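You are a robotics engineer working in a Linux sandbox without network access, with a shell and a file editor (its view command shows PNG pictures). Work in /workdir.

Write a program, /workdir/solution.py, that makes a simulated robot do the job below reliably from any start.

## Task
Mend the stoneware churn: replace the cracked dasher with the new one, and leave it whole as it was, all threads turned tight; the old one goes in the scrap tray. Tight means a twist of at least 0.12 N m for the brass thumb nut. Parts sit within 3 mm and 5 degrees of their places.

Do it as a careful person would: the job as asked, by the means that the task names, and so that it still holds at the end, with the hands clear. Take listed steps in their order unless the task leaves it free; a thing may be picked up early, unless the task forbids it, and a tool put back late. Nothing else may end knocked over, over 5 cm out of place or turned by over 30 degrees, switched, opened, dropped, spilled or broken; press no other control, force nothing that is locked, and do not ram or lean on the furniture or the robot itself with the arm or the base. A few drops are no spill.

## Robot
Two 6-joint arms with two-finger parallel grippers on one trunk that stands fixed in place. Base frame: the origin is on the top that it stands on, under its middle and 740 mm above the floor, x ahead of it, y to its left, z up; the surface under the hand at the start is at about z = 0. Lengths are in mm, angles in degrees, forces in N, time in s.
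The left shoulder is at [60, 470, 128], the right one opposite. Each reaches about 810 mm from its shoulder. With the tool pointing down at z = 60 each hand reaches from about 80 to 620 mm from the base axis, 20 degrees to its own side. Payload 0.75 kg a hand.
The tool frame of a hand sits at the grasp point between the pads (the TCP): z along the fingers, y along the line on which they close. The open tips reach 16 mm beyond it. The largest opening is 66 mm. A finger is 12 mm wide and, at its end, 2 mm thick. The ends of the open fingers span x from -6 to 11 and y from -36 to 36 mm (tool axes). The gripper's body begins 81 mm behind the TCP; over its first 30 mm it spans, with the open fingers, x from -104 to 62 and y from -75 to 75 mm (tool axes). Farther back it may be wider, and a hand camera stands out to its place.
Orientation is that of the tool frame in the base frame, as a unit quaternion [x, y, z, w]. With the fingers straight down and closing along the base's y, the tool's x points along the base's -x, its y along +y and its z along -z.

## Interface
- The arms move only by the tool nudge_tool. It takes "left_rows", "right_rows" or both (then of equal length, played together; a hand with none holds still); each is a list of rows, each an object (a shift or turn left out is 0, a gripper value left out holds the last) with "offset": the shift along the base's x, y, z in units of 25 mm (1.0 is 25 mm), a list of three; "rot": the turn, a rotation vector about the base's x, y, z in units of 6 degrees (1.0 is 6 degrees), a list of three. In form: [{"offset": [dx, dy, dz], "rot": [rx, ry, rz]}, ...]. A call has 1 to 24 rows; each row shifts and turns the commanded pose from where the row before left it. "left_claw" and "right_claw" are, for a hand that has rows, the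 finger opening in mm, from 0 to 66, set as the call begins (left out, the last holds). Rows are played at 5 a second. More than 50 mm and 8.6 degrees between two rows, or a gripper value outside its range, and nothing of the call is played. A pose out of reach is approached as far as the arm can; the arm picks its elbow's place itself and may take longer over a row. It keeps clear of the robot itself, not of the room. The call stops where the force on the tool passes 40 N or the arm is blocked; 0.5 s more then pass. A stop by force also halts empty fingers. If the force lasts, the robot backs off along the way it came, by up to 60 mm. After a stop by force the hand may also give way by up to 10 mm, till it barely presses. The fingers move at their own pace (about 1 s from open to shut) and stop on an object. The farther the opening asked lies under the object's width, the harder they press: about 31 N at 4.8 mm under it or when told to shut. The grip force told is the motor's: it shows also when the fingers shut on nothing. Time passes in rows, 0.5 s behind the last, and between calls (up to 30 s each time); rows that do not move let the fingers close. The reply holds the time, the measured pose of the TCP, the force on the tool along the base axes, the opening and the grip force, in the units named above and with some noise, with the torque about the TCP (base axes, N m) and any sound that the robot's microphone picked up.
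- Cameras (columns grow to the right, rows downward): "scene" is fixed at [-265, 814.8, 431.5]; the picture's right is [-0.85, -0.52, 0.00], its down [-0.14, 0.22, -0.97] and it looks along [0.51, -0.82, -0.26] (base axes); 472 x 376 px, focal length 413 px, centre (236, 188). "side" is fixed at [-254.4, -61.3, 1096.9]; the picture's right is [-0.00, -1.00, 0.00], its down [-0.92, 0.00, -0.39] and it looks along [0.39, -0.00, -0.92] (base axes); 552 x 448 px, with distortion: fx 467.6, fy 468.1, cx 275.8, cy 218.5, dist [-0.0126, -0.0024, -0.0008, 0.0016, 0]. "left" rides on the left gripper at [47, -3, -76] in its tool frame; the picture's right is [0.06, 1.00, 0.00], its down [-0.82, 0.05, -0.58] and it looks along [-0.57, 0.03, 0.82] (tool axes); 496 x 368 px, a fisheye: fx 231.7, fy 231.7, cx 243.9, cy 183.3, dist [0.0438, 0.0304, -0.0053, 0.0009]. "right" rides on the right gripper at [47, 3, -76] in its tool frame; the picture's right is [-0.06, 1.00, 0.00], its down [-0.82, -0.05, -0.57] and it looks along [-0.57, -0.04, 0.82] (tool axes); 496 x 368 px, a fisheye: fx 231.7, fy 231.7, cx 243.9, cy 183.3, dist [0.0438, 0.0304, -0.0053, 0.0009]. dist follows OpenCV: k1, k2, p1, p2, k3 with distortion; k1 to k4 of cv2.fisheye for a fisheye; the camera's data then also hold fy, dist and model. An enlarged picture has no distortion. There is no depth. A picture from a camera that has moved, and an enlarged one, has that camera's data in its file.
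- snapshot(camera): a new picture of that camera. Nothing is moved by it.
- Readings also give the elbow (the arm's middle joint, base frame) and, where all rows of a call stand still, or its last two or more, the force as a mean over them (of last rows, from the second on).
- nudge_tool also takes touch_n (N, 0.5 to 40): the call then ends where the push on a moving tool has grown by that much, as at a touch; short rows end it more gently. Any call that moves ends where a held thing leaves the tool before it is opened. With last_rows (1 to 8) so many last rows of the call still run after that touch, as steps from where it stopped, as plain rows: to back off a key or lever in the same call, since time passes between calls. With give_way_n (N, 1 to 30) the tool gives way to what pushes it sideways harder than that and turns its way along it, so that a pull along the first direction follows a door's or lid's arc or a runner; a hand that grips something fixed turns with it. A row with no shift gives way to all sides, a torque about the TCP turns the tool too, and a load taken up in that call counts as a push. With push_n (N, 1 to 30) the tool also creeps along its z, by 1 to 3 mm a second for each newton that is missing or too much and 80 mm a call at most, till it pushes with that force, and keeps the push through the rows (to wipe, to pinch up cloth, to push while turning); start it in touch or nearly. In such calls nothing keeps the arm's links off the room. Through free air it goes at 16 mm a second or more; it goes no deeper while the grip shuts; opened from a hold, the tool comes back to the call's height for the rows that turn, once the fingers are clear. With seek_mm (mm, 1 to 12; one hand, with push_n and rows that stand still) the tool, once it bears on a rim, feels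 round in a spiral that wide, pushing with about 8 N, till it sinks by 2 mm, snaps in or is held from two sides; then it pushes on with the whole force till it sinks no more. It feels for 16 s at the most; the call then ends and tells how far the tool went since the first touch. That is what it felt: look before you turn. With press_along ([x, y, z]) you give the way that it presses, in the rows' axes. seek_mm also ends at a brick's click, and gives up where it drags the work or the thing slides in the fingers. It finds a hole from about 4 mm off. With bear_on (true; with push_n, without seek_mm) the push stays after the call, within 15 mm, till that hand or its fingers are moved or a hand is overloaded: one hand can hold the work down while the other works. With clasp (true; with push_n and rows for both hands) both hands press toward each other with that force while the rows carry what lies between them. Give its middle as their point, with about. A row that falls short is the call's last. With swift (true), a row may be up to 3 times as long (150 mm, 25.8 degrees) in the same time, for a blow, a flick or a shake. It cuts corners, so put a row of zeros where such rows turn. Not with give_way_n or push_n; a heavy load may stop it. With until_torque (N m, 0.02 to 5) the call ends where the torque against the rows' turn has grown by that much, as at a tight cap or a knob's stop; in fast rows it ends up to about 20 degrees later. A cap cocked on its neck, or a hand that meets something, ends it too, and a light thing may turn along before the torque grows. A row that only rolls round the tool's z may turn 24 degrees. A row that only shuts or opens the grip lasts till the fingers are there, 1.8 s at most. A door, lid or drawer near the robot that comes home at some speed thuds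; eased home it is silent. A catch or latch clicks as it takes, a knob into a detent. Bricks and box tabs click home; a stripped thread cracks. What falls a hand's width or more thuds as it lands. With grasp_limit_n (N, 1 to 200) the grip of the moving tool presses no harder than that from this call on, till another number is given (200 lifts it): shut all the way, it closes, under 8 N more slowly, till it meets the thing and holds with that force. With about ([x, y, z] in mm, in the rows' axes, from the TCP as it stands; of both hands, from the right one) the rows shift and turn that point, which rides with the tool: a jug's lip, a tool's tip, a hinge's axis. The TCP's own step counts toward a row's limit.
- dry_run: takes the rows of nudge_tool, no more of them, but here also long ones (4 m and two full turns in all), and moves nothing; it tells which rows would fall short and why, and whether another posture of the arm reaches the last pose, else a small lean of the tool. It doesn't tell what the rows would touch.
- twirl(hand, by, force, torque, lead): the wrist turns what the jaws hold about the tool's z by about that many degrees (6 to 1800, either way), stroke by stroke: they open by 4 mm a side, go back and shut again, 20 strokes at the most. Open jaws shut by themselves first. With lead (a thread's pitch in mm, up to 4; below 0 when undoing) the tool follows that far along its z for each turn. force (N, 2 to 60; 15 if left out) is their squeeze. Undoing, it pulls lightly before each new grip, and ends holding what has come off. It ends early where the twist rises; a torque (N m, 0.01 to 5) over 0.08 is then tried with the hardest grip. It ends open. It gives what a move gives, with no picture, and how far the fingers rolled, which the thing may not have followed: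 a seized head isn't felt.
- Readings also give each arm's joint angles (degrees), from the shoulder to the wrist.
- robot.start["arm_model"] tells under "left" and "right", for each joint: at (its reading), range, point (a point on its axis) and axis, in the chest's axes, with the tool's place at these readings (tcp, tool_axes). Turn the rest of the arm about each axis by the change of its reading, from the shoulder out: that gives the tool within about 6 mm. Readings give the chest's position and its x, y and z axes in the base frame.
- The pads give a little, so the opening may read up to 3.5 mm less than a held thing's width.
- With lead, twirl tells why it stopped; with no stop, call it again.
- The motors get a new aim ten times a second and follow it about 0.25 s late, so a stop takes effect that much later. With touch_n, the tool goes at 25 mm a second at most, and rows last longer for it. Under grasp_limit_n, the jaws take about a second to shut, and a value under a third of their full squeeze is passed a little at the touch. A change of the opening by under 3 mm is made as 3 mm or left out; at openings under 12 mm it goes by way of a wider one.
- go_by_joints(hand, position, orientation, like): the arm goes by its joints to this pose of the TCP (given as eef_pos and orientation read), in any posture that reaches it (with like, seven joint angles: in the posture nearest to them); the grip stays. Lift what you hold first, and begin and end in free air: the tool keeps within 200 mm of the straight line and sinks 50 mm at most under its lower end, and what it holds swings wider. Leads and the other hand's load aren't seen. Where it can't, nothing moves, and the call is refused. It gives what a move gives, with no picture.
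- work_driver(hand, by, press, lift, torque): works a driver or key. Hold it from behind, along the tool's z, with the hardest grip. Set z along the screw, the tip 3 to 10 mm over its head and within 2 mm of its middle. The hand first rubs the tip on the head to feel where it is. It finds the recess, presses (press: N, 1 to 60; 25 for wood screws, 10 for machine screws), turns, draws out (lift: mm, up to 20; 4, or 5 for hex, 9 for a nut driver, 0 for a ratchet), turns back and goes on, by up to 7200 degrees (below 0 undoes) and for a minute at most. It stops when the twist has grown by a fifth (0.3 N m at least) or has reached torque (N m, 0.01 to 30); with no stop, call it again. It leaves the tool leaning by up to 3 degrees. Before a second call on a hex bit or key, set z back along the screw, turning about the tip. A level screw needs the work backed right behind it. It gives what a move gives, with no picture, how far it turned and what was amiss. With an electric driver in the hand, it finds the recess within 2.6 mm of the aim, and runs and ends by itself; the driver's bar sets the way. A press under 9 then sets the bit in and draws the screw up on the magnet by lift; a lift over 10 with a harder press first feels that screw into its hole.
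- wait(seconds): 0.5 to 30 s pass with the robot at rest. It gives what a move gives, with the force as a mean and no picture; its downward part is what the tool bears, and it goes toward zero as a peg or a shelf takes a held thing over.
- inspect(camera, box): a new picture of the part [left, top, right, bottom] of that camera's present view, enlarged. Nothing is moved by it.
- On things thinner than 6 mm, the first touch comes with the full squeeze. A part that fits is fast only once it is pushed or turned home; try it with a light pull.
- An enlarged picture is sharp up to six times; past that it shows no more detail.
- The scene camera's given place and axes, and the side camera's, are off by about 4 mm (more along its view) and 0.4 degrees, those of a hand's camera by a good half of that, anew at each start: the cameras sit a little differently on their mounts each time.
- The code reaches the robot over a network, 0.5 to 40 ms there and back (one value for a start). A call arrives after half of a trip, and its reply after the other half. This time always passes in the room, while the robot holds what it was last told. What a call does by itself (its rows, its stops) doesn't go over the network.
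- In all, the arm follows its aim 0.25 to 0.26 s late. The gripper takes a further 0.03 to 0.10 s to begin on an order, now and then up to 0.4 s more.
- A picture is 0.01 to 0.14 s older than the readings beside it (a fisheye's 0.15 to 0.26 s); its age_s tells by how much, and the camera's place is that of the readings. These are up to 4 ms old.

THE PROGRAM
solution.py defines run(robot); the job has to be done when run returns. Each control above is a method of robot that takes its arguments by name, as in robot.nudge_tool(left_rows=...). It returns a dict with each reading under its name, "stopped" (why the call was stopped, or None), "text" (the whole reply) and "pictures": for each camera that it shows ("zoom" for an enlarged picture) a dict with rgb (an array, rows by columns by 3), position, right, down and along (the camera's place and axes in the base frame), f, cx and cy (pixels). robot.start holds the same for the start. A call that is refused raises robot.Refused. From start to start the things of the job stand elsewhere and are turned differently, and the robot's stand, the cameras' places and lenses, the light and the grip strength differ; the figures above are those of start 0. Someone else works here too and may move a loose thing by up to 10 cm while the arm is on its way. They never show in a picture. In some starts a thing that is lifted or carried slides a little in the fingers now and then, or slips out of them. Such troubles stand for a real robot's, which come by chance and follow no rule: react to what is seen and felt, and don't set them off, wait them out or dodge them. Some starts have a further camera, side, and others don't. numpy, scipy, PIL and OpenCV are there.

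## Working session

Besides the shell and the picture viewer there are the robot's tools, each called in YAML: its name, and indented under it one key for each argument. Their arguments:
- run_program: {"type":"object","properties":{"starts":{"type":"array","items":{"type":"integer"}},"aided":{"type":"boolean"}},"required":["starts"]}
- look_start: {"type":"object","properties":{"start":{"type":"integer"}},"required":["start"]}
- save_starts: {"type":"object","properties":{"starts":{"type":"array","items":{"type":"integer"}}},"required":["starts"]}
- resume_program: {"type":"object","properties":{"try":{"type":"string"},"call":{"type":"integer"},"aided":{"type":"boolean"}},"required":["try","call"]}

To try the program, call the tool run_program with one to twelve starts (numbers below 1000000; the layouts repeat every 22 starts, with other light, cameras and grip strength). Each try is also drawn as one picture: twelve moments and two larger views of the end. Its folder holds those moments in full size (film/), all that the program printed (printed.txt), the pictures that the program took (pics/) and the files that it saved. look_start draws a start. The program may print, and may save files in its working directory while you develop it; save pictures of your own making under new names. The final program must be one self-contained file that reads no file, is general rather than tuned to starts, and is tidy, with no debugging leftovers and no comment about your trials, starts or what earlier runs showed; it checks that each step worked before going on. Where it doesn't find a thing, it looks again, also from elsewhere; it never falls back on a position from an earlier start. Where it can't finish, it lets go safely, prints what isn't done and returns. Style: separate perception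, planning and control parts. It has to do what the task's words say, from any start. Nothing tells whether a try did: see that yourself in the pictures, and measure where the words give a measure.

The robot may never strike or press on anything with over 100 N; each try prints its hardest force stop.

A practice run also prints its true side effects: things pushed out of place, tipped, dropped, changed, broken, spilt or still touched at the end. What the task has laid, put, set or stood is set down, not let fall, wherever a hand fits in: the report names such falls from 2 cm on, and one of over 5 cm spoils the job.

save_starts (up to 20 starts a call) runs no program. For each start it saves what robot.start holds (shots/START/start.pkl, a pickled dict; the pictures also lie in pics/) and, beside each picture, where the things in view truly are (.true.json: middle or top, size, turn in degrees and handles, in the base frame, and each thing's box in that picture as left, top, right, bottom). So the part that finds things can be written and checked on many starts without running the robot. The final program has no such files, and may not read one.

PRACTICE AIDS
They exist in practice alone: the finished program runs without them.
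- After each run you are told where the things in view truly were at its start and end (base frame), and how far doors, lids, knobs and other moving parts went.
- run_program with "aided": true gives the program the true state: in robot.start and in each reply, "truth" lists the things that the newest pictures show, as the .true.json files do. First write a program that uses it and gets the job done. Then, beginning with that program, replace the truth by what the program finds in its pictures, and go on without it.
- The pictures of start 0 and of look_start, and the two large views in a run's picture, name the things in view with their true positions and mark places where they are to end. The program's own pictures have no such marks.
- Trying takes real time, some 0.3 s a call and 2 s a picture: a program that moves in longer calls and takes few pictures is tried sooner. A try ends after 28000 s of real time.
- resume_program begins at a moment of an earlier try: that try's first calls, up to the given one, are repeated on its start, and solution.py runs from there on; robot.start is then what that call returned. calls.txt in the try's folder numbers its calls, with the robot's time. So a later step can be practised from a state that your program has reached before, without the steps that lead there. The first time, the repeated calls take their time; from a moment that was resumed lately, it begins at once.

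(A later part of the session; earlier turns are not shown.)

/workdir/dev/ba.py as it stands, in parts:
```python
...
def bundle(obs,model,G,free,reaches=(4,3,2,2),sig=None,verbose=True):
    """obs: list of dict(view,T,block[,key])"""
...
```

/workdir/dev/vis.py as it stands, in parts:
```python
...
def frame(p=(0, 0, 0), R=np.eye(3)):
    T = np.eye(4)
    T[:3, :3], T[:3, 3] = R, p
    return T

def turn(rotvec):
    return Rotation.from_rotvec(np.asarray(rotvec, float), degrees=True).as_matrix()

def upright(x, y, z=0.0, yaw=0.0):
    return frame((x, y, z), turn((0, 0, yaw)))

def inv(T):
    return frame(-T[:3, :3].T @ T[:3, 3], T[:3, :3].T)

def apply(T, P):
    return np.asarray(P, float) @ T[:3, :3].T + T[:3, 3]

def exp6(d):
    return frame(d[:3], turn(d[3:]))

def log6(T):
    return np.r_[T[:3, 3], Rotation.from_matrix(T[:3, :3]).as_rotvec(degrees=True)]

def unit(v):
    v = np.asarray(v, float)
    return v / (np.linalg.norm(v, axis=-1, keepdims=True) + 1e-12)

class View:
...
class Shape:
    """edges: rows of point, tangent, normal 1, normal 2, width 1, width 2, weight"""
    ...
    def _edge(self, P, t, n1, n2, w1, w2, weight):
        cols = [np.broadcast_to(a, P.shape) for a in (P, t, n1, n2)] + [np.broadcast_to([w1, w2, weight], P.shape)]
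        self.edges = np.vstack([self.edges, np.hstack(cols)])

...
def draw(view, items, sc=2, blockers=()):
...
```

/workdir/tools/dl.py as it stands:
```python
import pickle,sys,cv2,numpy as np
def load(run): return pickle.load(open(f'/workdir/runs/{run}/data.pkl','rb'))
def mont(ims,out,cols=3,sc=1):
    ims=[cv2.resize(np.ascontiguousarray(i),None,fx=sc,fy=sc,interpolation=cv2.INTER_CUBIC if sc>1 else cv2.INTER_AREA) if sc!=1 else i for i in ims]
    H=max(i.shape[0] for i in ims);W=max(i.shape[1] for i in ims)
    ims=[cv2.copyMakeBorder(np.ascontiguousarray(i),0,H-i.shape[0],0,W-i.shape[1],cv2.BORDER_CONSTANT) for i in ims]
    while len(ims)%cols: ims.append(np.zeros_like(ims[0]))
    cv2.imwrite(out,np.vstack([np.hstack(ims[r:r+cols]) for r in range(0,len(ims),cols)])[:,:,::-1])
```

View /workdir/view/a.png

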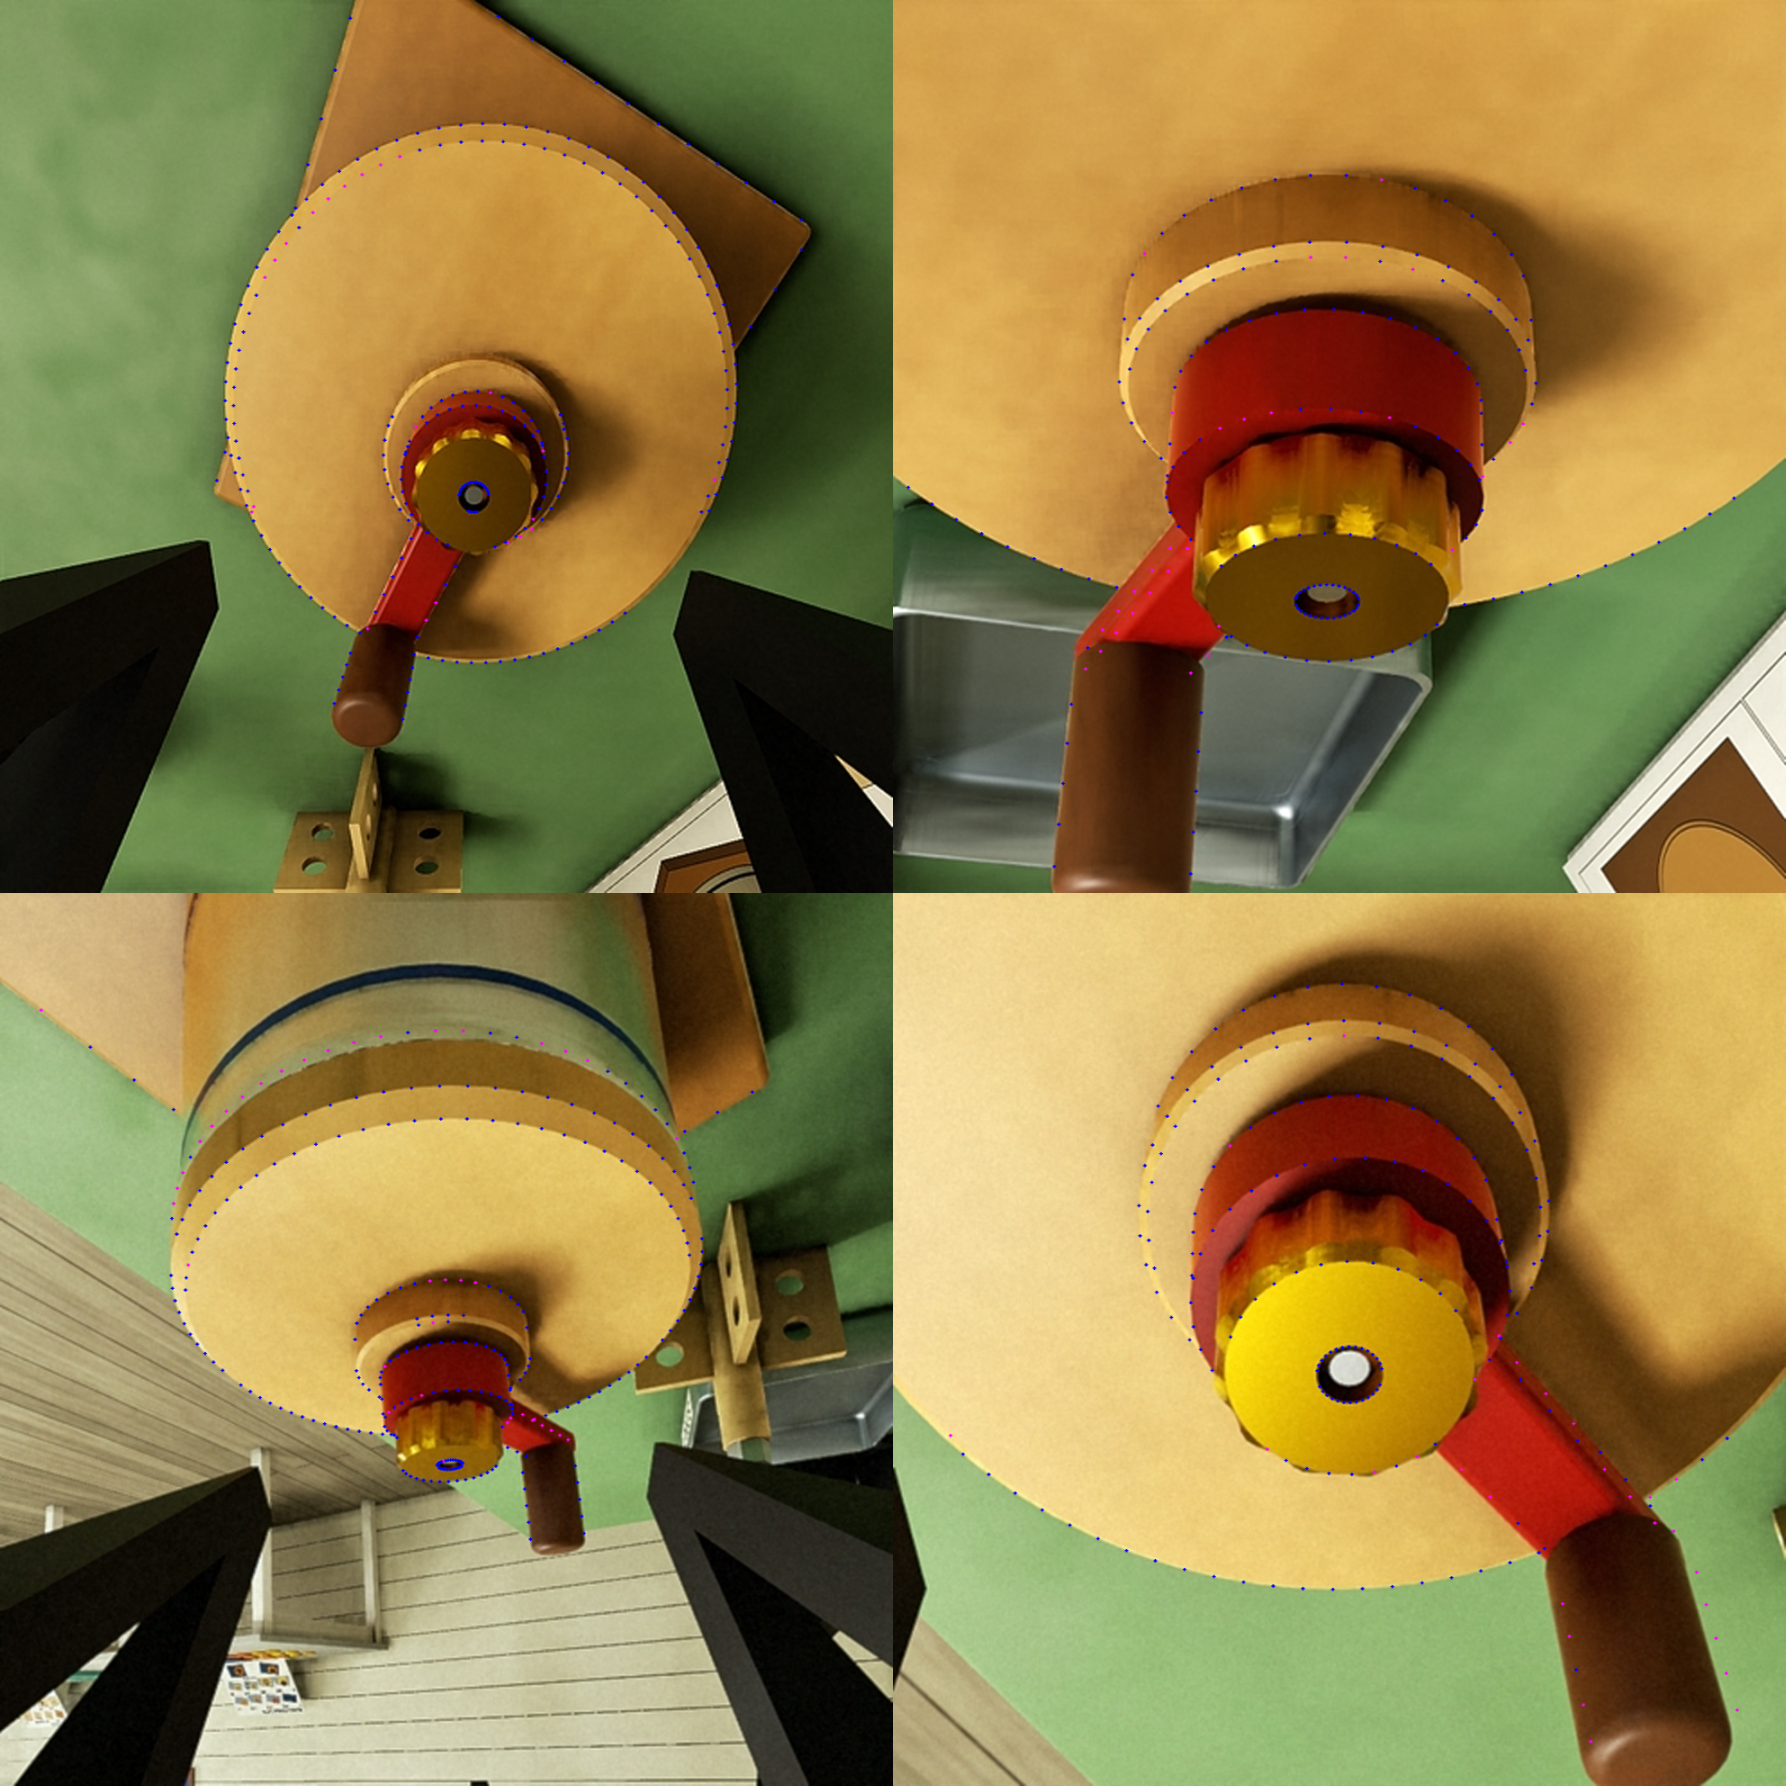

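```bash
cd /workdir/dev; cat > err1.py <<'E'
from ba import *
G,obs=pickle.load(open('geo2.pkl','rb'))
D={r:load(r) for r in ('006_start0','006_start9','006_start15')}
for o in obs:
    d=D[o['run']];l=d['log'][o['i']];h=d['hand']
    if l['tag']=='close' or o['q']<.7:continue
    v=View(l['pic']);rd=l['read']
    Tt=frame(rd[h+'_eef_pos'],Rotation.from_quat(rd[h+'_orientation']).as_matrix())
    X=inv(Tt)@v.T
    true=o['W']@inv(o['T'])@inv(X)
    q=rd[h+'_joint angles']
    sh=np.array([60,470 if h=='left' else -470,0]);u=unit((Tt[:3,3]-sh)*[1,1,0]);B=np.c_[u,np.cross([0,0,1],u),[0,0,1]]
    if o['i']==0:print(o['run'],'X',X[:3,3])
    print('%-12s'%l['tag'],'dp',B.T@(true[:3,3]-Tt[:3,3]),'dr',B.T@Rotation.from_matrix(true[:3,:3]@Tt[:3,:3].T).as_rotvec(degrees=True),np.array(q)[[1,3,5,6]])
E
python3 err1.py
```

```text
006_start0 X [ 46.97  -3.01 -75.45]
yaw0         dp [-1.28 -2.91  1.37] dr [-2.78  0.36 -1.07] [-22.5 112.1  89.7   0.1]
yaw40        dp [-1.27 -2.28  1.06] dr [-2.84  0.25 -1.  ] [-22.2 112.1  89.5  39.7]
yaw80        dp [-1.36 -1.24  1.16] dr [-2.82 -0.   -0.99] [-21.9 112.1  89.9  80.4]
yaw120       dp [-2.43 -1.01  1.15] dr [-2.69 -0.06 -0.89] [-21.6 112.   90.2 120.8]
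yaw160       dp [-3.32 -1.08  1.4 ] dr [-2.53 -0.08 -0.88] [-21.4 111.9  90.6 160.4]
yaw120       dp [-2.41 -0.22  1.29] dr [-2.72 -0.07 -0.75] [-21.4 111.8  90.4 121.1]
yaw40        dp [-1.29 -2.17  1.29] dr [-2.85  0.25 -0.95] [-21.4 111.9  89.6  40.8]
yaw0         dp [-1.28 -2.71  1.46] dr [-2.8   0.34 -1.02] [-21.5 112.   89.6   0.2]
yaw-40       dp [-1.87 -3.36  1.58] dr [-2.6   0.44 -0.99] [-21.5 112.   89.8 -39.8]
yaw-80       dp [-2.81 -3.59  1.67] dr [-2.44  0.38 -0.96] [-21.5 112.   90.3 -80.4]
yaw-120      dp [-3.39 -2.7   1.46] dr [-2.35  0.19 -0.97] [ -21.4  111.9   90.3 -120.2]
yaw-160      dp [-3.72 -1.77  1.43] dr [-2.39  0.02 -0.98] [ -21.2  111.7   90.8 -159.8]
yaw-80       dp [-2.85 -3.27  1.6 ] dr [-2.44  0.36 -0.93] [-21.2 111.7  90.3 -80.7]
yaw0         dp [-1.41 -2.98  1.4 ] dr [-2.84  0.37 -1.  ] [-21.2 112.   89.6  -0.1]
z250         dp [-1.48 -2.75  1.24] dr [-2.83  0.38 -1.15] [-21.2 108.   94.    0.2]
z200         dp [-1.08 -3.21  1.37] dr [-2.82  0.38 -0.8 ] [-21.2 116.8  84.7   0. ]
z185         dp [-0.8  -3.25  1.64] dr [-2.8   0.37 -0.67] [-21.3 119.4  81.8  -0.3]
z200         dp [-1.19 -3.22  1.38] dr [-2.84  0.42 -0.79] [-21.3 117.5  84.5  -0.3]
z225         dp [-1.44 -2.77  1.25] dr [-2.85  0.37 -0.95] [-21.3 113.   89.3  -0.3]
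off[20, 0]   dp [-1.3  -2.87  1.16] dr [-2.82  0.43 -1.02] [-20.9 111.7  89.3  -4.4]
off[0, 0]    dp [-1.34 -3.    1.42] dr [-2.82  0.36 -0.98] [-21.1 112.1  89.3  -0.4]
off[-20, 0]  dp [-1.47 -2.85  1.7 ] dr [-2.84  0.29 -0.99] [-22.3 113.   89.5   4.3]
off[0, 0]    dp [-1.57 -2.73  1.35] dr [-2.8   0.37 -1.  ] [-22.2 112.8  89.5   0.2]
off[0, 20]   dp [-1.48 -3.16  1.18] dr [-2.81  0.36 -1.02] [-24.6 114.5  90.3  -1.9]
off[0, 0]    dp [-1.46 -3.02  1.17] dr [-2.82  0.36 -1.  ] [-22.4 112.7  89.9  -0.2]
off[0, -20]  dp [-1.45 -2.88  1.41] dr [-2.82  0.37 -0.98] [-18.7 109.7  89.3   1.5]
off[0, 0]    dp [-1.44 -2.84  1.51] dr [-2.81  0.39 -1.02] [-20.9 111.8  89.3  -0.1]
tilt-15      dp [-1.39 -3.08  1.18] dr [-2.4   0.29 -0.96] [-35.4 125.   75.7   0.1]
tilt-30      dp [-0.71 -3.4   1.32] dr [-1.9   0.36 -1.13] [-52.9 137.9  65.3   0.3]
tilt-45      dp [-0.28 -3.22  1.93] dr [-1.46  0.18 -1.23] [-67.6 150.3  52.4  -1.2]
back         dp [-1.43 -2.86  1.2 ] dr [-2.8   0.38 -1.01] [-22.3 112.7  89.3  -0.1]
yaw40        dp [-6.38  1.13  5.47] dr [-0.18  0.75 -5.24] [28.2 54.1 99.1 39.7]
yaw80        dp [-3.69 -0.65  5.15] dr [-0.18  0.72 -5.22] [28.  54.5 98.8 79.8]
yaw120       dp [-0.55  0.05  4.95] dr [-0.17  0.69 -5.19] [ 27.9  53.7  99.8 120.2]
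yaw160       dp [1.43 2.41 3.65] dr [-0.13  0.81 -5.1 ] [ 27.9  52.2 101.3 160.1]
yaw120       dp [-0.66 -0.15  5.14] dr [-0.14  0.72 -5.14] [ 27.9  53.5  99.6 120.5]
yaw40        dp [-6.06  0.95  5.26] dr [-0.15  0.75 -5.24] [27.8 54.5 98.7 40.2]
yaw0         dp [-7.62  4.2   5.24] dr [-0.11  0.67 -5.2 ] [27.7 53.8 99.7 -0.1]
yaw-40       dp [-6.62  7.14  5.18] dr [-0.03  0.69 -5.2 ] [ 27.8  51.6 101.7 -40.2]
yaw-80       dp [-3.36  8.6   5.19] dr [-0.04  0.65 -5.17] [ 28.7  50.3 102.9 -80.1]
yaw-120      dp [-0.47  7.93  5.14] dr [-0.09  0.64 -5.13] [  29.    49.9  103.3 -119.8]
yaw-160      dp [1.65 5.55 5.19] dr [-0.15  0.62 -5.16] [  29.    50.5  102.7 -159.7]
yaw-80       dp [-3.38  8.76  5.08] dr [-0.06  0.67 -5.14] [ 29.1  50.1 103.  -80.4]
yaw0         dp [-7.39  4.18  5.45] dr [-0.19  0.66 -5.22] [ 28.8  53.2 100.   -0.4]
z250         dp [-7.62  4.43  5.27] dr [-0.02  0.65 -5.13] [ 28.8  45.6 106.1  -0.3]
z200         dp [-7.26  3.96  5.57] dr [-0.21  0.67 -5.21] [28.1 58.8 95.1 -0.3]
z185         dp [-7.04  3.98  5.33] dr [-0.19  0.67 -5.23] [27.9 62.  92.1 -0.3]
z200         dp [-7.19  4.05  5.31] dr [-0.23  0.67 -5.2 ] [27.8 59.6 94.7 -0.3]
z225         dp [-7.51  4.08  5.29] dr [-0.13  0.67 -5.18] [27.8 53.6 99.9 -0.3]
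off[20, 0]   dp [-7.55  4.16  5.12] dr [ 0.01  0.65 -5.19] [ 28.7  50.4 101.1  -2.3]
off[0, 0]    dp [-7.65  4.23  5.38] dr [-0.16  0.67 -5.2 ] [ 28.8  52.9 100.2  -0.4]
off[-20, 0]  dp [-7.64  4.2   5.54] dr [-0.2   0.67 -5.25] [27.3 55.5 99.1  1.8]
off[0, 0]    dp [-7.48  4.24  5.34] dr [-0.07  0.66 -5.19] [27.2 53.7 99.9  0. ]
off[0, 20]   dp [-7.44  4.24  5.38] dr [-0.2   0.67 -5.24] [23.8 60.9 97.2 -0.8]
off[0, 0]    dp [-7.55  4.06  5.29] dr [-0.01  0.65 -5.19] [26.7 53.6 99.9 -0.4]
off[0, -20]  dp [-7.81  4.29  5.22] dr [-0.01  0.66 -5.16] [ 32.4  44.1 103.8   0.3]
off[0, 0]    dp [-7.33  3.97  5.5 ] dr [-0.2   0.65 -5.18] [ 29.1  52.6 100.4  -0.1]
tilt-15      dp [-7.56  3.9   3.36] dr [ 1.2   0.63 -5.19] [11.9 81.3 73.5 -0.9]
tilt-30      dp [-7.46  3.38  1.1 ] dr [ 2.62  0.76 -4.96] [ -2.3 104.4  49.7  -1.8]
tilt-45      dp [-6.58  2.09 -1.23] dr [ 3.73  0.7  -4.29] [ -9.8 121.3  25.2  -4.9]
back         dp [-7.71  4.1   5.26] dr [-0.    0.63 -5.19] [26.5 53.9 99.7 -0.5]
006_start15 X [ 45.99   2.95 -74.42]
yaw0         dp [ 0.22 -0.48  4.95] dr [-1.1  -0.82 -1.83] [ 4.2 85.3 90.9  0. ]
yaw40        dp [ 0.5  -0.94  4.8 ] dr [-1.07 -0.89 -1.8 ] [  4.9  84.5  91.4 -40. ]
yaw80        dp [ 1.29 -1.33  4.84] dr [-1.04 -0.96 -1.85] [  5.1  84.2  91.9 -79.6]
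yaw120       dp [ 2.08 -1.08  5.01] dr [-1.   -0.98 -1.83] [   5.5   83.7   92.5 -119.8]
yaw160       dp [ 2.4  -0.55  5.17] dr [-0.92 -1.04 -1.85] [   5.6   83.6   92.5 -159.4]
yaw120       dp [ 2.12 -1.08  4.95] dr [-1.02 -0.98 -1.81] [   5.7   83.5   92.5 -120.2]
yaw40        dp [ 0.64 -1.03  4.78] dr [-1.1  -0.89 -1.84] [  5.7  84.1  91.5 -40.6]
yaw0         dp [ 0.6  -0.51  4.79] dr [-1.13 -0.85 -1.77] [ 5.6 84.6 90.7 -0.3]
yaw-40       dp [0.38 0.4  4.95] dr [-1.08 -0.95 -1.78] [ 5.6 85.1 90.1 40. ]
yaw-80       dp [0.93 1.27 4.97] dr [-0.91 -0.97 -1.69] [ 5.5 85.1 90.2 80.3]
yaw-120      dp [1.75 1.01 4.87] dr [-0.92 -1.03 -1.74] [  5.5  84.9  91.  120.5]
yaw-160      dp [2.14 0.09 4.98] dr [-0.92 -1.05 -1.79] [  5.5  84.2  92.  160.4]
yaw-80       dp [0.97 0.75 5.  ] dr [-0.97 -0.97 -1.76] [ 5.5 84.8 90.4 80.7]
yaw0         dp [ 0.52 -0.27  4.82] dr [-1.1  -0.86 -1.78] [ 5.4 85.1 90.3  0. ]
z250         dp [ 0.37 -0.48  5.05] dr [-1.08 -0.86 -1.91] [ 5.4 80.4 95.   0. ]
z200         dp [0.38 0.01 4.85] dr [-1.08 -0.84 -1.71] [ 5.4 89.1 86.1  0. ]
z185         dp [ 0.53 -0.1   5.02] dr [-1.04 -0.82 -1.58] [ 5.4 91.7 83.2  0. ]
z200         dp [ 0.25 -0.18  4.55] dr [-1.1  -0.8  -1.69] [ 5.4 90.1 85.5  0. ]
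z225         dp [ 0.44 -0.43  4.62] dr [-1.08 -0.84 -1.78] [ 5.4 85.3 90.3  0. ]
off[20, 0]   dp [ 0.31 -0.21  4.72] dr [-1.08 -0.84 -1.79] [ 5.8 83.5 90.6 -2.4]
off[0, 0]    dp [ 0.48 -0.44  4.87] dr [-1.1  -0.86 -1.8 ] [ 5.8 84.5 90.6 -0.1]
off[-20, 0]  dp [ 0.31 -0.27  4.86] dr [-1.13 -0.86 -1.8 ] [ 5.  86.  90.4  2.6]
off[0, 0]    dp [ 0.27 -0.4   4.67] dr [-1.08 -0.85 -1.82] [ 5.  85.1 90.4  0.2]
off[0, 20]   dp [ 0.26 -0.04  5.  ] dr [-1.05 -0.89 -1.85] [ 8.  80.5 91.5  0.7]
off[0, 0]    dp [ 0.53 -0.25  4.87] dr [-1.12 -0.86 -1.79] [ 6.2 84.5 90.7  0.1]
off[0, -20]  dp [ 0.38 -0.67  4.67] dr [-1.11 -0.85 -1.74] [ 2.4 89.2 89.8 -1. ]
off[0, 0]    dp [ 0.47 -0.33  4.9 ] dr [-1.05 -0.85 -1.83] [ 4.2 85.8 89.9 -0.3]
tilt-15      dp [-0.4  -0.29  5.08] dr [-0.47 -0.85 -1.63] [ -7.5 103.4  70.4  -0.3]
tilt-45      dp [-2.15  1.22  4.79] dr [ 0.77 -0.75 -0.64] [-31.1 137.5  29.3  -1.5]
back         dp [ 0.34 -0.35  4.7 ] dr [-1.05 -0.86 -1.82] [ 4.1 85.7 90.1 -0.2]
```

```bash
cd /workdir/dev; cat > kin.py <<'E'
from ba import *
from scipy.optimize import least_squares
JI=[0,1,3,4,5,6]
class Kin:
    def __init__(s,start,h):
        m=start['arm_model'][h];c=np.array(start['chest position'])
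        s.q0=np.array(m['at'])[JI];s.pt=np.array(m['point'])[JI]+c;s.ax=unit(np.array(m['axis'])[JI])
        s.tool=frame(np.array(m['tcp'])+c,Rotation.from_matrix(np.array(m['tool_axes']).T).as_matrix())
    def fk(s,q):
        T=np.eye(4);A=[];P=[]
        for a,p,d in zip(s.ax,s.pt,np.asarray(q)-s.q0):
            A.append(T[:3,:3]@a);P.append(apply(T,p))
            R=turn(a*d);T=T@frame(p-R@p,R)
        return T@s.tool,np.array(A),np.array(P)
    def torque(s,q):
        T,A,P=s.fk(q)
        masses=[(0.8,(P[1]+P[2])/2,1),(0.7,(P[2]+P[4])/2,2),(0.9,P[4]+0.35*(T[:3,3]-P[4]),4)]
        return np.array([sum(A[j]@np.cross(c-P[j],[0,0,-9.81*m]) for m,c,k in masses if k>=j) for j in range(6)])/1000
def nominal_cam(hand):
    sg=1 if hand=='left' else -1
    Rc=Rotation.from_matrix(np.array([[0.06*sg,1,0],[-0.82,0.05*sg,-0.575],[-0.57,0.035*sg,0.82]]).T).as_matrix()
    return frame((47,-3*sg,-76),Rc)
if __name__=='__main__':
  G,obs=pickle.load(open('geo2.pkl','rb'));out={}
  for run in ('006_start0','006_start9','006_start15'):
    d=load(run);h=d['hand'];K=Kin(d['start'],h);O=[o for o in obs if o['run']==run and o['q']>.8]
    rows=[];Xs=[];fe=[]
    for o in O:
        l=d['log'][o['i']];rd=l['read'];v=View(l['pic'])
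        Tt=frame(rd[h+'_eef_pos'],Rotation.from_quat(rd[h+'_orientation']).as_matrix());q=np.array(rd[h+'_joint angles'])[JI]
        Xs.append(log6(inv(Tt)@v.T));fe.append(log6(inv(Tt)@K.fk(q)[0]))
        rows.append((q,v.T,o,K.torque(q),K.fk(q)[0]))
    X=exp6(np.median(Xs,0));print(run,'X',log6(X),np.std(Xs,0),'fk err',np.mean(fe,0),np.std(fe,0))
    def res(x):
        r=[]
        for q,Tc,o,tau,F in rows:
            dq=x[:6]+np.array([0,x[12],x[13],0,x[14],0])*tau
            E=K.fk(q+dq)[0]@inv(F)
            cam=E@Tc@inv(X)@exp6(x[6:12])@X
            W=o['W']@upright(x[15],x[16],0,x[17])@upright(0,0,130)
            r+=list(log6(inv(W)@cam@o['T']@upright(0,0,130))*[5,5,5,15,15,10])
        return np.r_[r,x[:6]/3,x[6:9]/3,x[9:12]/.25,x[12:15]/1,x[15:]/.3]
    s=least_squares(res,np.zeros(18),loss='soft_l1');x=s.x;sd=np.sqrt(np.diag(np.linalg.inv(s.jac.T@s.jac)))
    print(' dq',x[:6],sd[:6],'\n cam',x[6:12],sd[6:12],'\n comp',x[12:15],sd[12:15],'W',x[15:])
    r=s.fun[:-18].reshape(-1,6)/[5,5,5,15,15,10];print(' rms',r.std(0),'tau',rows[0][3])
    out[run]=exp6(x[6:12])@X
  pickle.dump(out,open('kin.pkl','wb'))
E
python3 kin.py
```

```text
006_start0 X [ 46.99  -2.83 -75.42 -28.18 -26.34  83.59] [0.15 0.19 0.13 0.09 0.08 0.06] fk err [ 0.04 -0.04 -0.05 -0.    0.01  0.  ] [0.17 0.23 0.22 0.05 0.06 0.06]
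 dq [-1.61 -0.5  -0.33  2.59  0.93 -1.73] [0.08 0.13 0.99 0.02 0.19 0.26] 
 cam [-1.02 -0.74  2.21  0.21  0.22  0.02] [0.07 0.06 1.   0.02 0.02 0.25] 
 comp [ 0.06 -0.01  0.19] [0.04 0.23 0.26] W [ 0.01 -0.07  0.83]
 rms [0.16 0.33 0.16 0.02 0.03 0.07] tau [ 0.    2.51  3.69 -0.    0.01  0.  ]
006_start9 X [ 47.02  -2.8  -75.29 -28.04 -26.45  83.64] [0.15 0.17 0.14 0.06 0.06 0.05] fk err [-0.12 -0.16 -0.19  0.   -0.03  0.01] [0.26 0.28 0.24 0.05 0.07 0.06]
 dq [-0.44 -0.06 -0.88 -0.08  1.22 -5.46] [0.04 0.17 0.76 0.02 0.09 0.26] 
 cam [ 4.68 -0.33 -2.14  0.03  0.09  0.03] [0.06 0.06 0.49 0.02 0.02 0.25] 
 comp [-0.    0.11  0.22] [0.02 0.19 0.19] W [-0.14 -0.09  0.14]
 rms [0.16 0.35 0.25 0.02 0.03 0.22] tau [ 0.    7.44  3.63 -0.   -0.01  0.  ]
006_start15 X [ 46.32   2.98 -74.75 -26.96 -28.55  90.2 ] [0.53 0.43 0.16 0.08 0.08 0.05] fk err [ 0.04 -0.01  0.04  0.   -0.   -0.02] [0.2  0.21 0.27 0.04 0.05 0.06]
 dq [ 0.49 -0.4   1.12 -1.   -0.61  2.52] [0.05 0.18 1.23 0.02 0.12 0.26] 
 cam [ 1.   -0.15 -2.74  0.07  0.05  0.01] [0.07 0.06 0.65 0.02 0.02 0.25] 
 comp [ 0.01 -0.29  0.45] [0.03 0.31 0.22] W [ 0.04  0.   -0.24]
 rms [0.11 0.21 0.13 0.03 0.03 0.26] tau [ 0.    5.27  3.68 -0.01 -0.    0.  ]
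```

```bash
cd /workdir/dev; python3 -c "
from ba import *
d=load('006_start15');L=d['log']
g=lambda im:(255*(im/255.)**0.45).astype(np.uint8)
d2=load('006_start9');L2=d2['log']
mont([g(L[35]['pic']['rgb']),g(L[41]['pic']['rgb']),g(L2[35]['pic']['rgb']),g(L2[41]['pic']['rgb'])],'../view/a.png',2,1.6)
"
```

```text
(no output)
```

View /workdir/view/a.png

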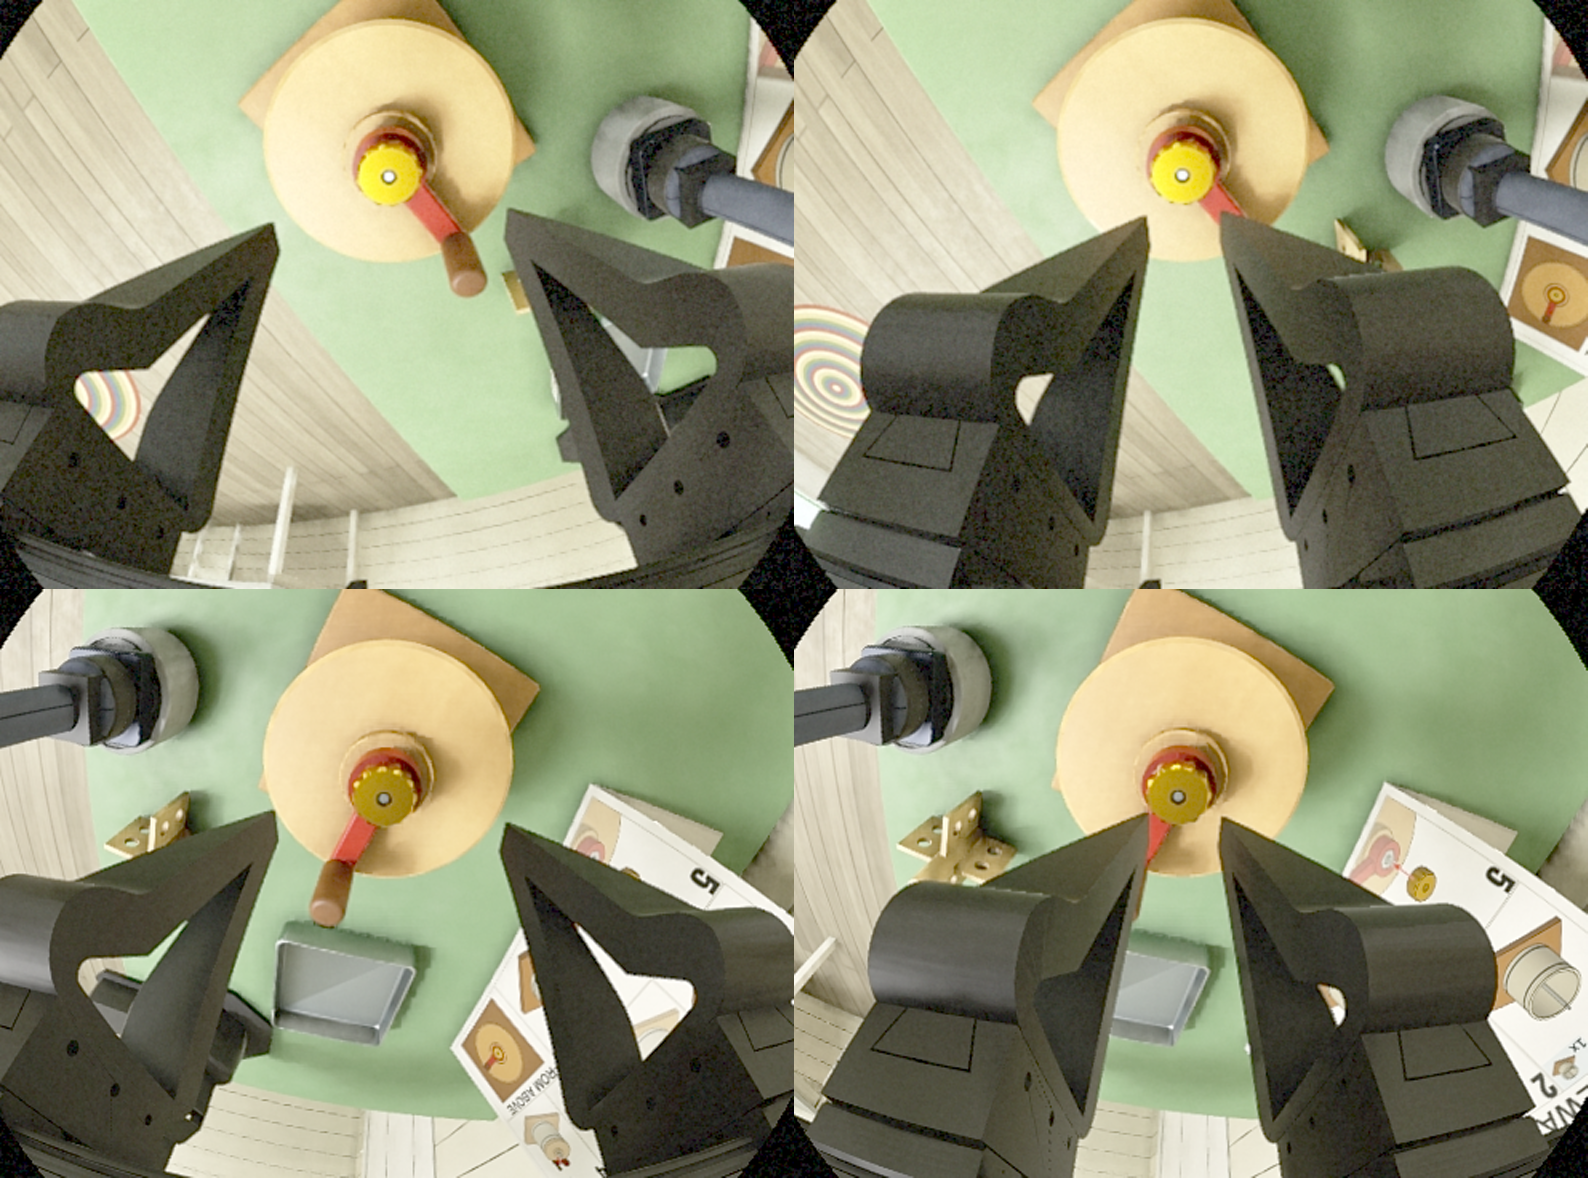

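```bash
cd /workdir/dev; cat >> vis.py <<'E'

def _wedge(self, near, far, counts, weight=1):
    """convex solid between two quadrilaterals; counts: samples on the 4 near edges and the 4 long edges"""
    A, B = np.array(near, float), np.array(far, float)
    mid = np.vstack([A, B]).mean(0)
    def plane(p, q, r):
        n = unit(np.cross(q - p, r - p))
        n *= np.sign(n @ (p - mid))
        return np.r_[n, n @ p]
    sides = [plane(A[i], A[(i + 1) % 4], B[i]) for i in range(4)]
    cap = plane(*A[:3])
    for i in range(4):
        for p, q, a, b, m in ((A[i], A[(i + 1) % 4], cap, sides[i], counts[i]), (A[i], B[i], sides[i - 1], sides[i], counts[4 + i])):
            if m:
                k = ((np.arange(m) + 0.5) / m)[:, None]
                self._edge(p + k * (q - p), unit(q - p), a[:3], b[:3], 0, 0, weight)
    self.solids.append(np.array(sides + [cap, plane(*B[:3])]))
    return self
Shape.wedge = _wedge
E
cat > geo3.py <<'E'
from kin import *
F=dict(xa=-4,xb=5,zt=16,zt2=16,th=2,y0=0,xa2=-12,xb2=14,th2=18,y1=0)
def fmodel(g,op):
    s=Shape()
    for sg in(-1,1):
        y=op/2+g['y0'];y1=op/2+g['y1']
        near=[(g['xa'],sg*y,g['zt2']),(g['xb'],sg*y,g['zt']),(g['xb'],sg*(y+g['th']),g['zt']),(g['xa'],sg*(y+g['th']),g['zt2'])]
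        far=[(g['xa2'],sg*y1,-20),(g['xb2'],sg*y1,-20),(g['xb2'],sg*(y1+g['th2']),-20),(g['xa2'],sg*(y1+g['th2']),-20)]
        s.wedge(near,far,[6,1,6,0,16,0,16,0])
    return s
if __name__=='__main__':
    X=pickle.load(open('kin.pkl','rb'));obs=[]
    for run in X:
        d=load(run)
        for l in d['log'][34:]:
            if l['tag'][:4]=='fing':
                op=float(l['tag'][4:]);T=inv(X[run])
                obs.append(dict(view=View(l['pic']),T=T,prior=T,sigma=[.1,.1,1,.02,.02,.2],block=[],key=op,run=run))
    F=bundle(obs,fmodel,F,[k for k in F],(14,10,8,6,4,3,3,2,2))
    for o in obs:print(o['run'],o['key'],round(o['q'],2),log6(inv(o['prior'])@o['T']))
    mont([draw(o['view'],[(fmodel(F,o['key']),o['T'])],2)[300:900] for o in (obs[0],obs[8],obs[10],obs[13])],'/workdir/view/a.png',2,0.9)
E
python3 geo3.py
```

```text
14 med 3.032 q 0.18 step 2.19
10 med 0.421 q 0.754 step 2.09
8 med 0.331 q 0.891 step 1.02
6 med 0.276 q 0.979 step 0.22
4 med 0.259 q 0.972 step 0.12
3 med 0.257 q 0.921 step 0.11
3 med 0.222 q 0.911 step 0.07
2 med 0.199 q 0.911 step 0.08
2 med 0.173 q 0.911 step 0.04
xa=-1.77(0.14) xb=8.25(0.14) zt=12.66(0.39) zt2=12.67(0.38) th=1.55(0.20) y0=-0.08(0.04) xa2=-13.56(0.25) xb2=14.52(0.22) th2=13.49(0.59) y1=3.18(0.08)
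006_start0 66.0 0.81 [ 0.16  0.03  4.75  0.   -0.   -0.21]
006_start0 50.0 1.0 [ 0.23  0.11  5.18 -0.   -0.    0.05]
006_start0 35.0 1.0 [ 0.2   0.11  5.21 -0.   -0.    0.04]
006_start0 20.0 1.0 [ 0.16  0.11  5.28 -0.   -0.    0.04]
006_start0 8.0 0.91 [ 0.15  0.09  5.26 -0.   -0.    0.01]
006_start9 66.0 1.0 [ 0.24 -0.03  4.5   0.   -0.   -0.07]
006_start9 50.0 1.0 [ 0.21 -0.03  4.58  0.   -0.   -0.06]
006_start9 35.0 1.0 [ 0.18 -0.02  4.62  0.   -0.   -0.04]
006_start9 20.0 0.99 [ 0.13 -0.03  4.67  0.   -0.   -0.03]
006_start9 8.0 0.99 [ 0.1  -0.03  4.63  0.   -0.   -0.03]
006_start15 66.0 0.68 [-0.02 -0.09  2.96  0.    0.   -0.23]
006_start15 50.0 0.68 [ 0.03 -0.01  2.82  0.   -0.   -0.24]
006_start15 35.0 0.72 [ 0.05  0.06  2.8   0.   -0.   -0.27]
006_start15 20.0 0.92 [ 0.05  0.19  2.85  0.   -0.   -0.24]
006_start15 8.0 0.97 [ 0.05  0.27  2.82  0.   -0.   -0.14]
```

View /workdir/view/a.png

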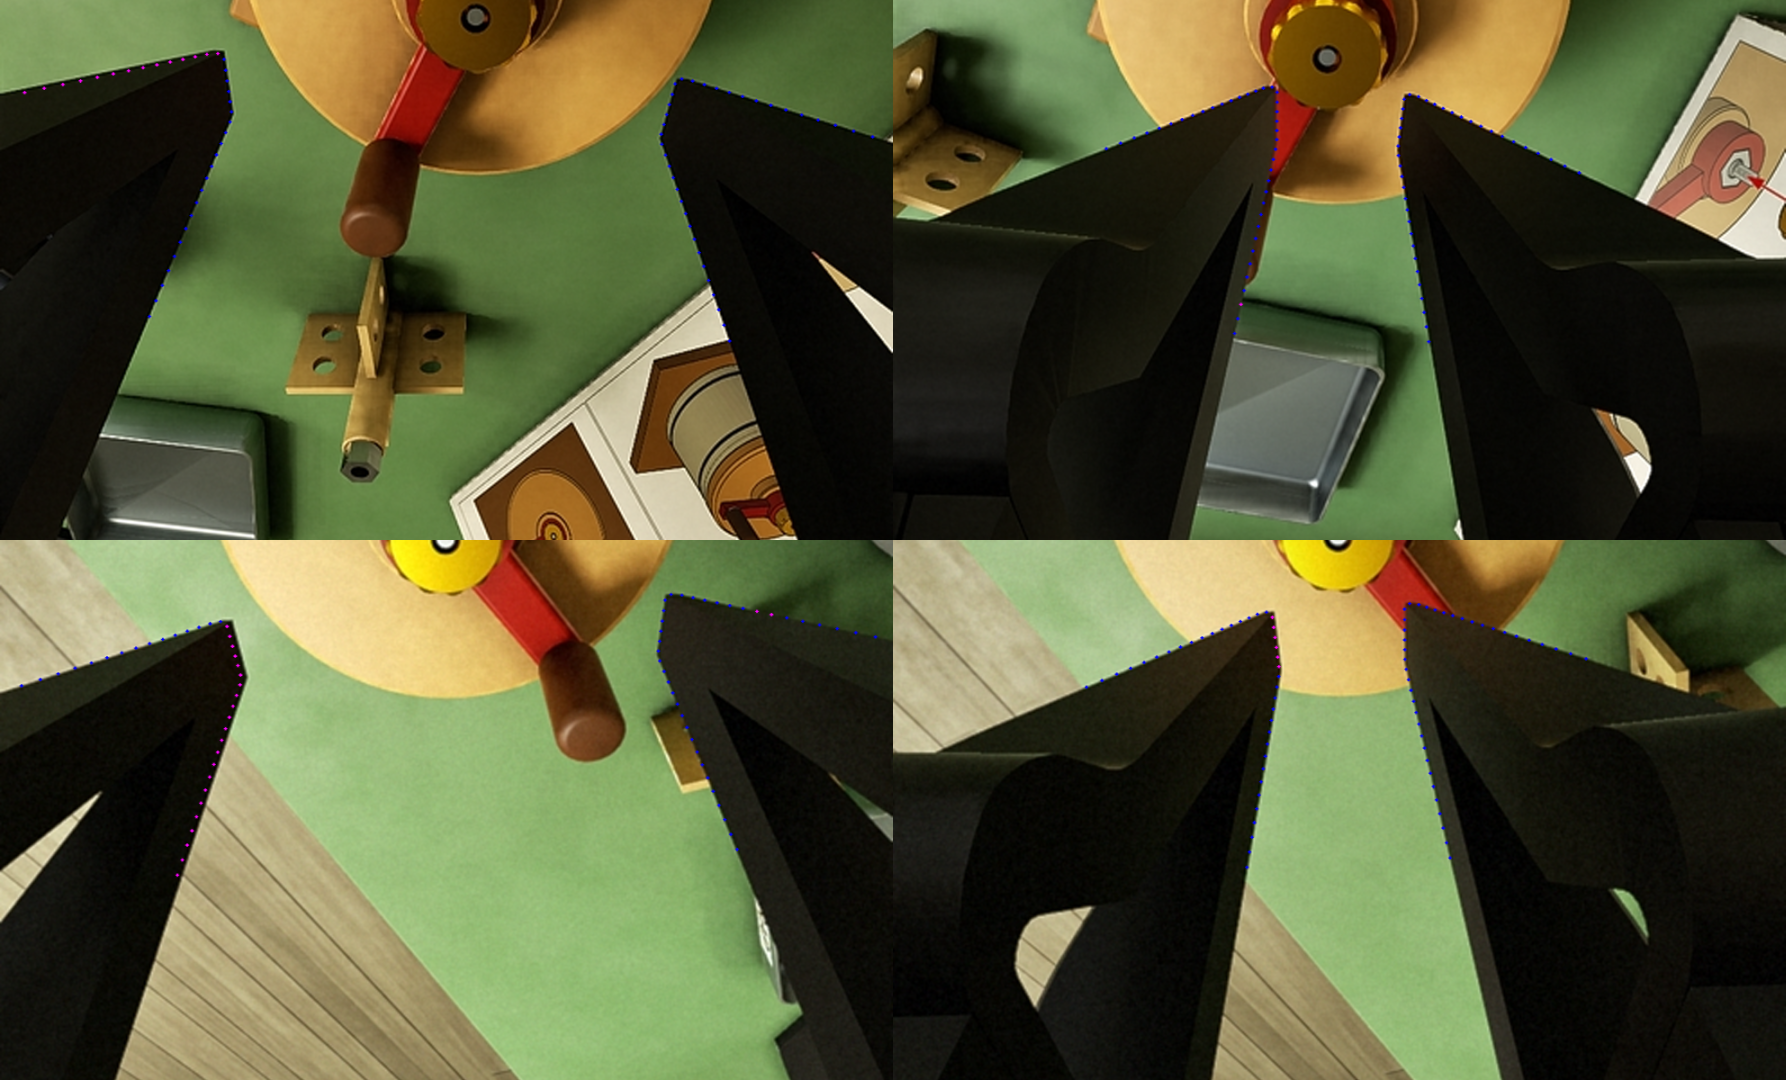

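```bash
cd /workdir/dev; cat > geo4.py <<'E'
from geo3 import *
F=dict(xa=-1.8,xb=8.25,zt=16,zt2=16,th=1.55,y0=0,xa2=-13,xb2=14.3,th2=13,y1=3)
X=pickle.load(open('kin.pkl','rb'));obs=[]
for run in X:
    d=load(run)
    for l in d['log'][34:]:
        if l['tag'][:4]=='fing':
            op=float(l['tag'][4:]);T=inv(X[run])
            obs.append(dict(view=View(l['pic']),T=T,prior=T,sigma=[.15,.15,10,.02,.02,.3],block=[],key=op,run=run))
F=bundle(obs,fmodel,F,[k for k in F if k!='zt'],(10,8,6,6,4,4,3,3,2,2,2))
for o in obs:print(o['run'],o['key'],round(o['q'],2),log6(inv(o['prior'])@o['T']))
res=[]
for i in range(40):
    s=pickle.load(open(f'/workdir/shots/{i}/start.pkl','rb'))
    for h in('left','right'):
        v=View(s['pictures'][h]);Tt=frame(s[h+'_eef_pos'],Rotation.from_quat(s[h+'_orientation']).as_matrix())
        X0=inv(Tt)@v.T
        T,q,_=fit(v,fmodel(F,66),inv(X0),[3,3,3,.25,.25,.25],(),(14,10,7,5,3,2,2))
        res.append(np.r_[log6(inv(T)@inv(X0)),q,X0[:3,3]])
res=np.array(res);print(res.mean(0),res.std(0),np.sort(res[:,6])[:20]);print(res[[0,18,31]])
E
python3 geo4.py
```

```text
10 med 0.635 q 0.625 step 1.66
8 med 0.159 q 0.975 step 0.21
6 med 0.139 q 0.981 step 0.03
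6 med 0.14 q 0.981 step 0.0
4 med 0.146 q 0.988 step 0.03
4 med 0.141 q 0.987 step 0.01
3 med 0.146 q 0.986 step 0.02
3 med 0.145 q 0.984 step 0.01
2 med 0.14 q 0.972 step 0.02
2 med 0.14 q 0.953 step 0.03
2 med 0.133 q 0.938 step 0.03
xa=-1.85(0.15) xb=8.19(0.14) zt2=16.01(0.39) th=1.61(0.18) y0=-0.06(0.04) xa2=-14.81(0.24) xb2=15.19(0.22) th2=14.44(0.56) y1=3.52(0.08)
006_start0 66.0 1.0 [ 0.27  0.14  1.89 -0.   -0.    0.08]
006_start0 50.0 1.0 [ 0.24  0.13  1.97 -0.   -0.    0.09]
006_start0 35.0 1.0 [ 0.18  0.13  2.14 -0.   -0.    0.1 ]
006_start0 20.0 1.0 [ 0.07  0.14  2.38 -0.   -0.    0.13]
006_start0 8.0 0.92 [ 0.02  0.12  2.48 -0.    0.    0.08]
006_start9 66.0 0.99 [ 0.28 -0.03  1.25  0.   -0.   -0.08]
006_start9 50.0 0.99 [ 0.22 -0.03  1.36  0.   -0.   -0.07]
006_start9 35.0 1.0 [ 0.16 -0.02  1.49  0.   -0.   -0.05]
006_start9 20.0 1.0 [ 0.05 -0.02  1.71  0.    0.   -0.04]
006_start9 8.0 0.99 [-0.01 -0.03  1.76  0.    0.   -0.04]
006_start15 66.0 0.68 [-0.15 -0.01  0.19  0.    0.   -0.25]
006_start15 50.0 0.68 [-0.09  0.04 -0.   -0.    0.   -0.25]
006_start15 35.0 0.85 [-0.11  0.11  0.11  0.    0.   -0.29]
006_start15 20.0 0.99 [-0.1   0.22  0.08 -0.    0.   -0.26]
006_start15 8.0 0.99 [-0.03  0.29 -0.08 -0.    0.   -0.15]
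[ -0.58   0.17  -0.34  -0.01   0.02   0.03   0.99  46.98   0.02 -75.09] [1.94 1.24 2.33 0.07 0.05 0.12 0.01 0.41 2.86 0.32] [0.94 0.95 0.96 0.96 0.96 0.96 0.96 0.96 0.96 0.96 0.97 0.97 0.97 0.97 0.99 0.99 0.99 0.99 0.99 0.99]
[[ -1.07  -0.58   0.3    0.04   0.09  -0.08   0.96  46.85  -2.95 -75.24]
 [  4.33  -0.17  -3.17  -0.09   0.02   0.11   1.    46.95  -2.89 -75.16]
 [  0.52  -0.98  -3.9    0.08   0.02  -0.02   1.    47.18   3.44 -74.65]]
```

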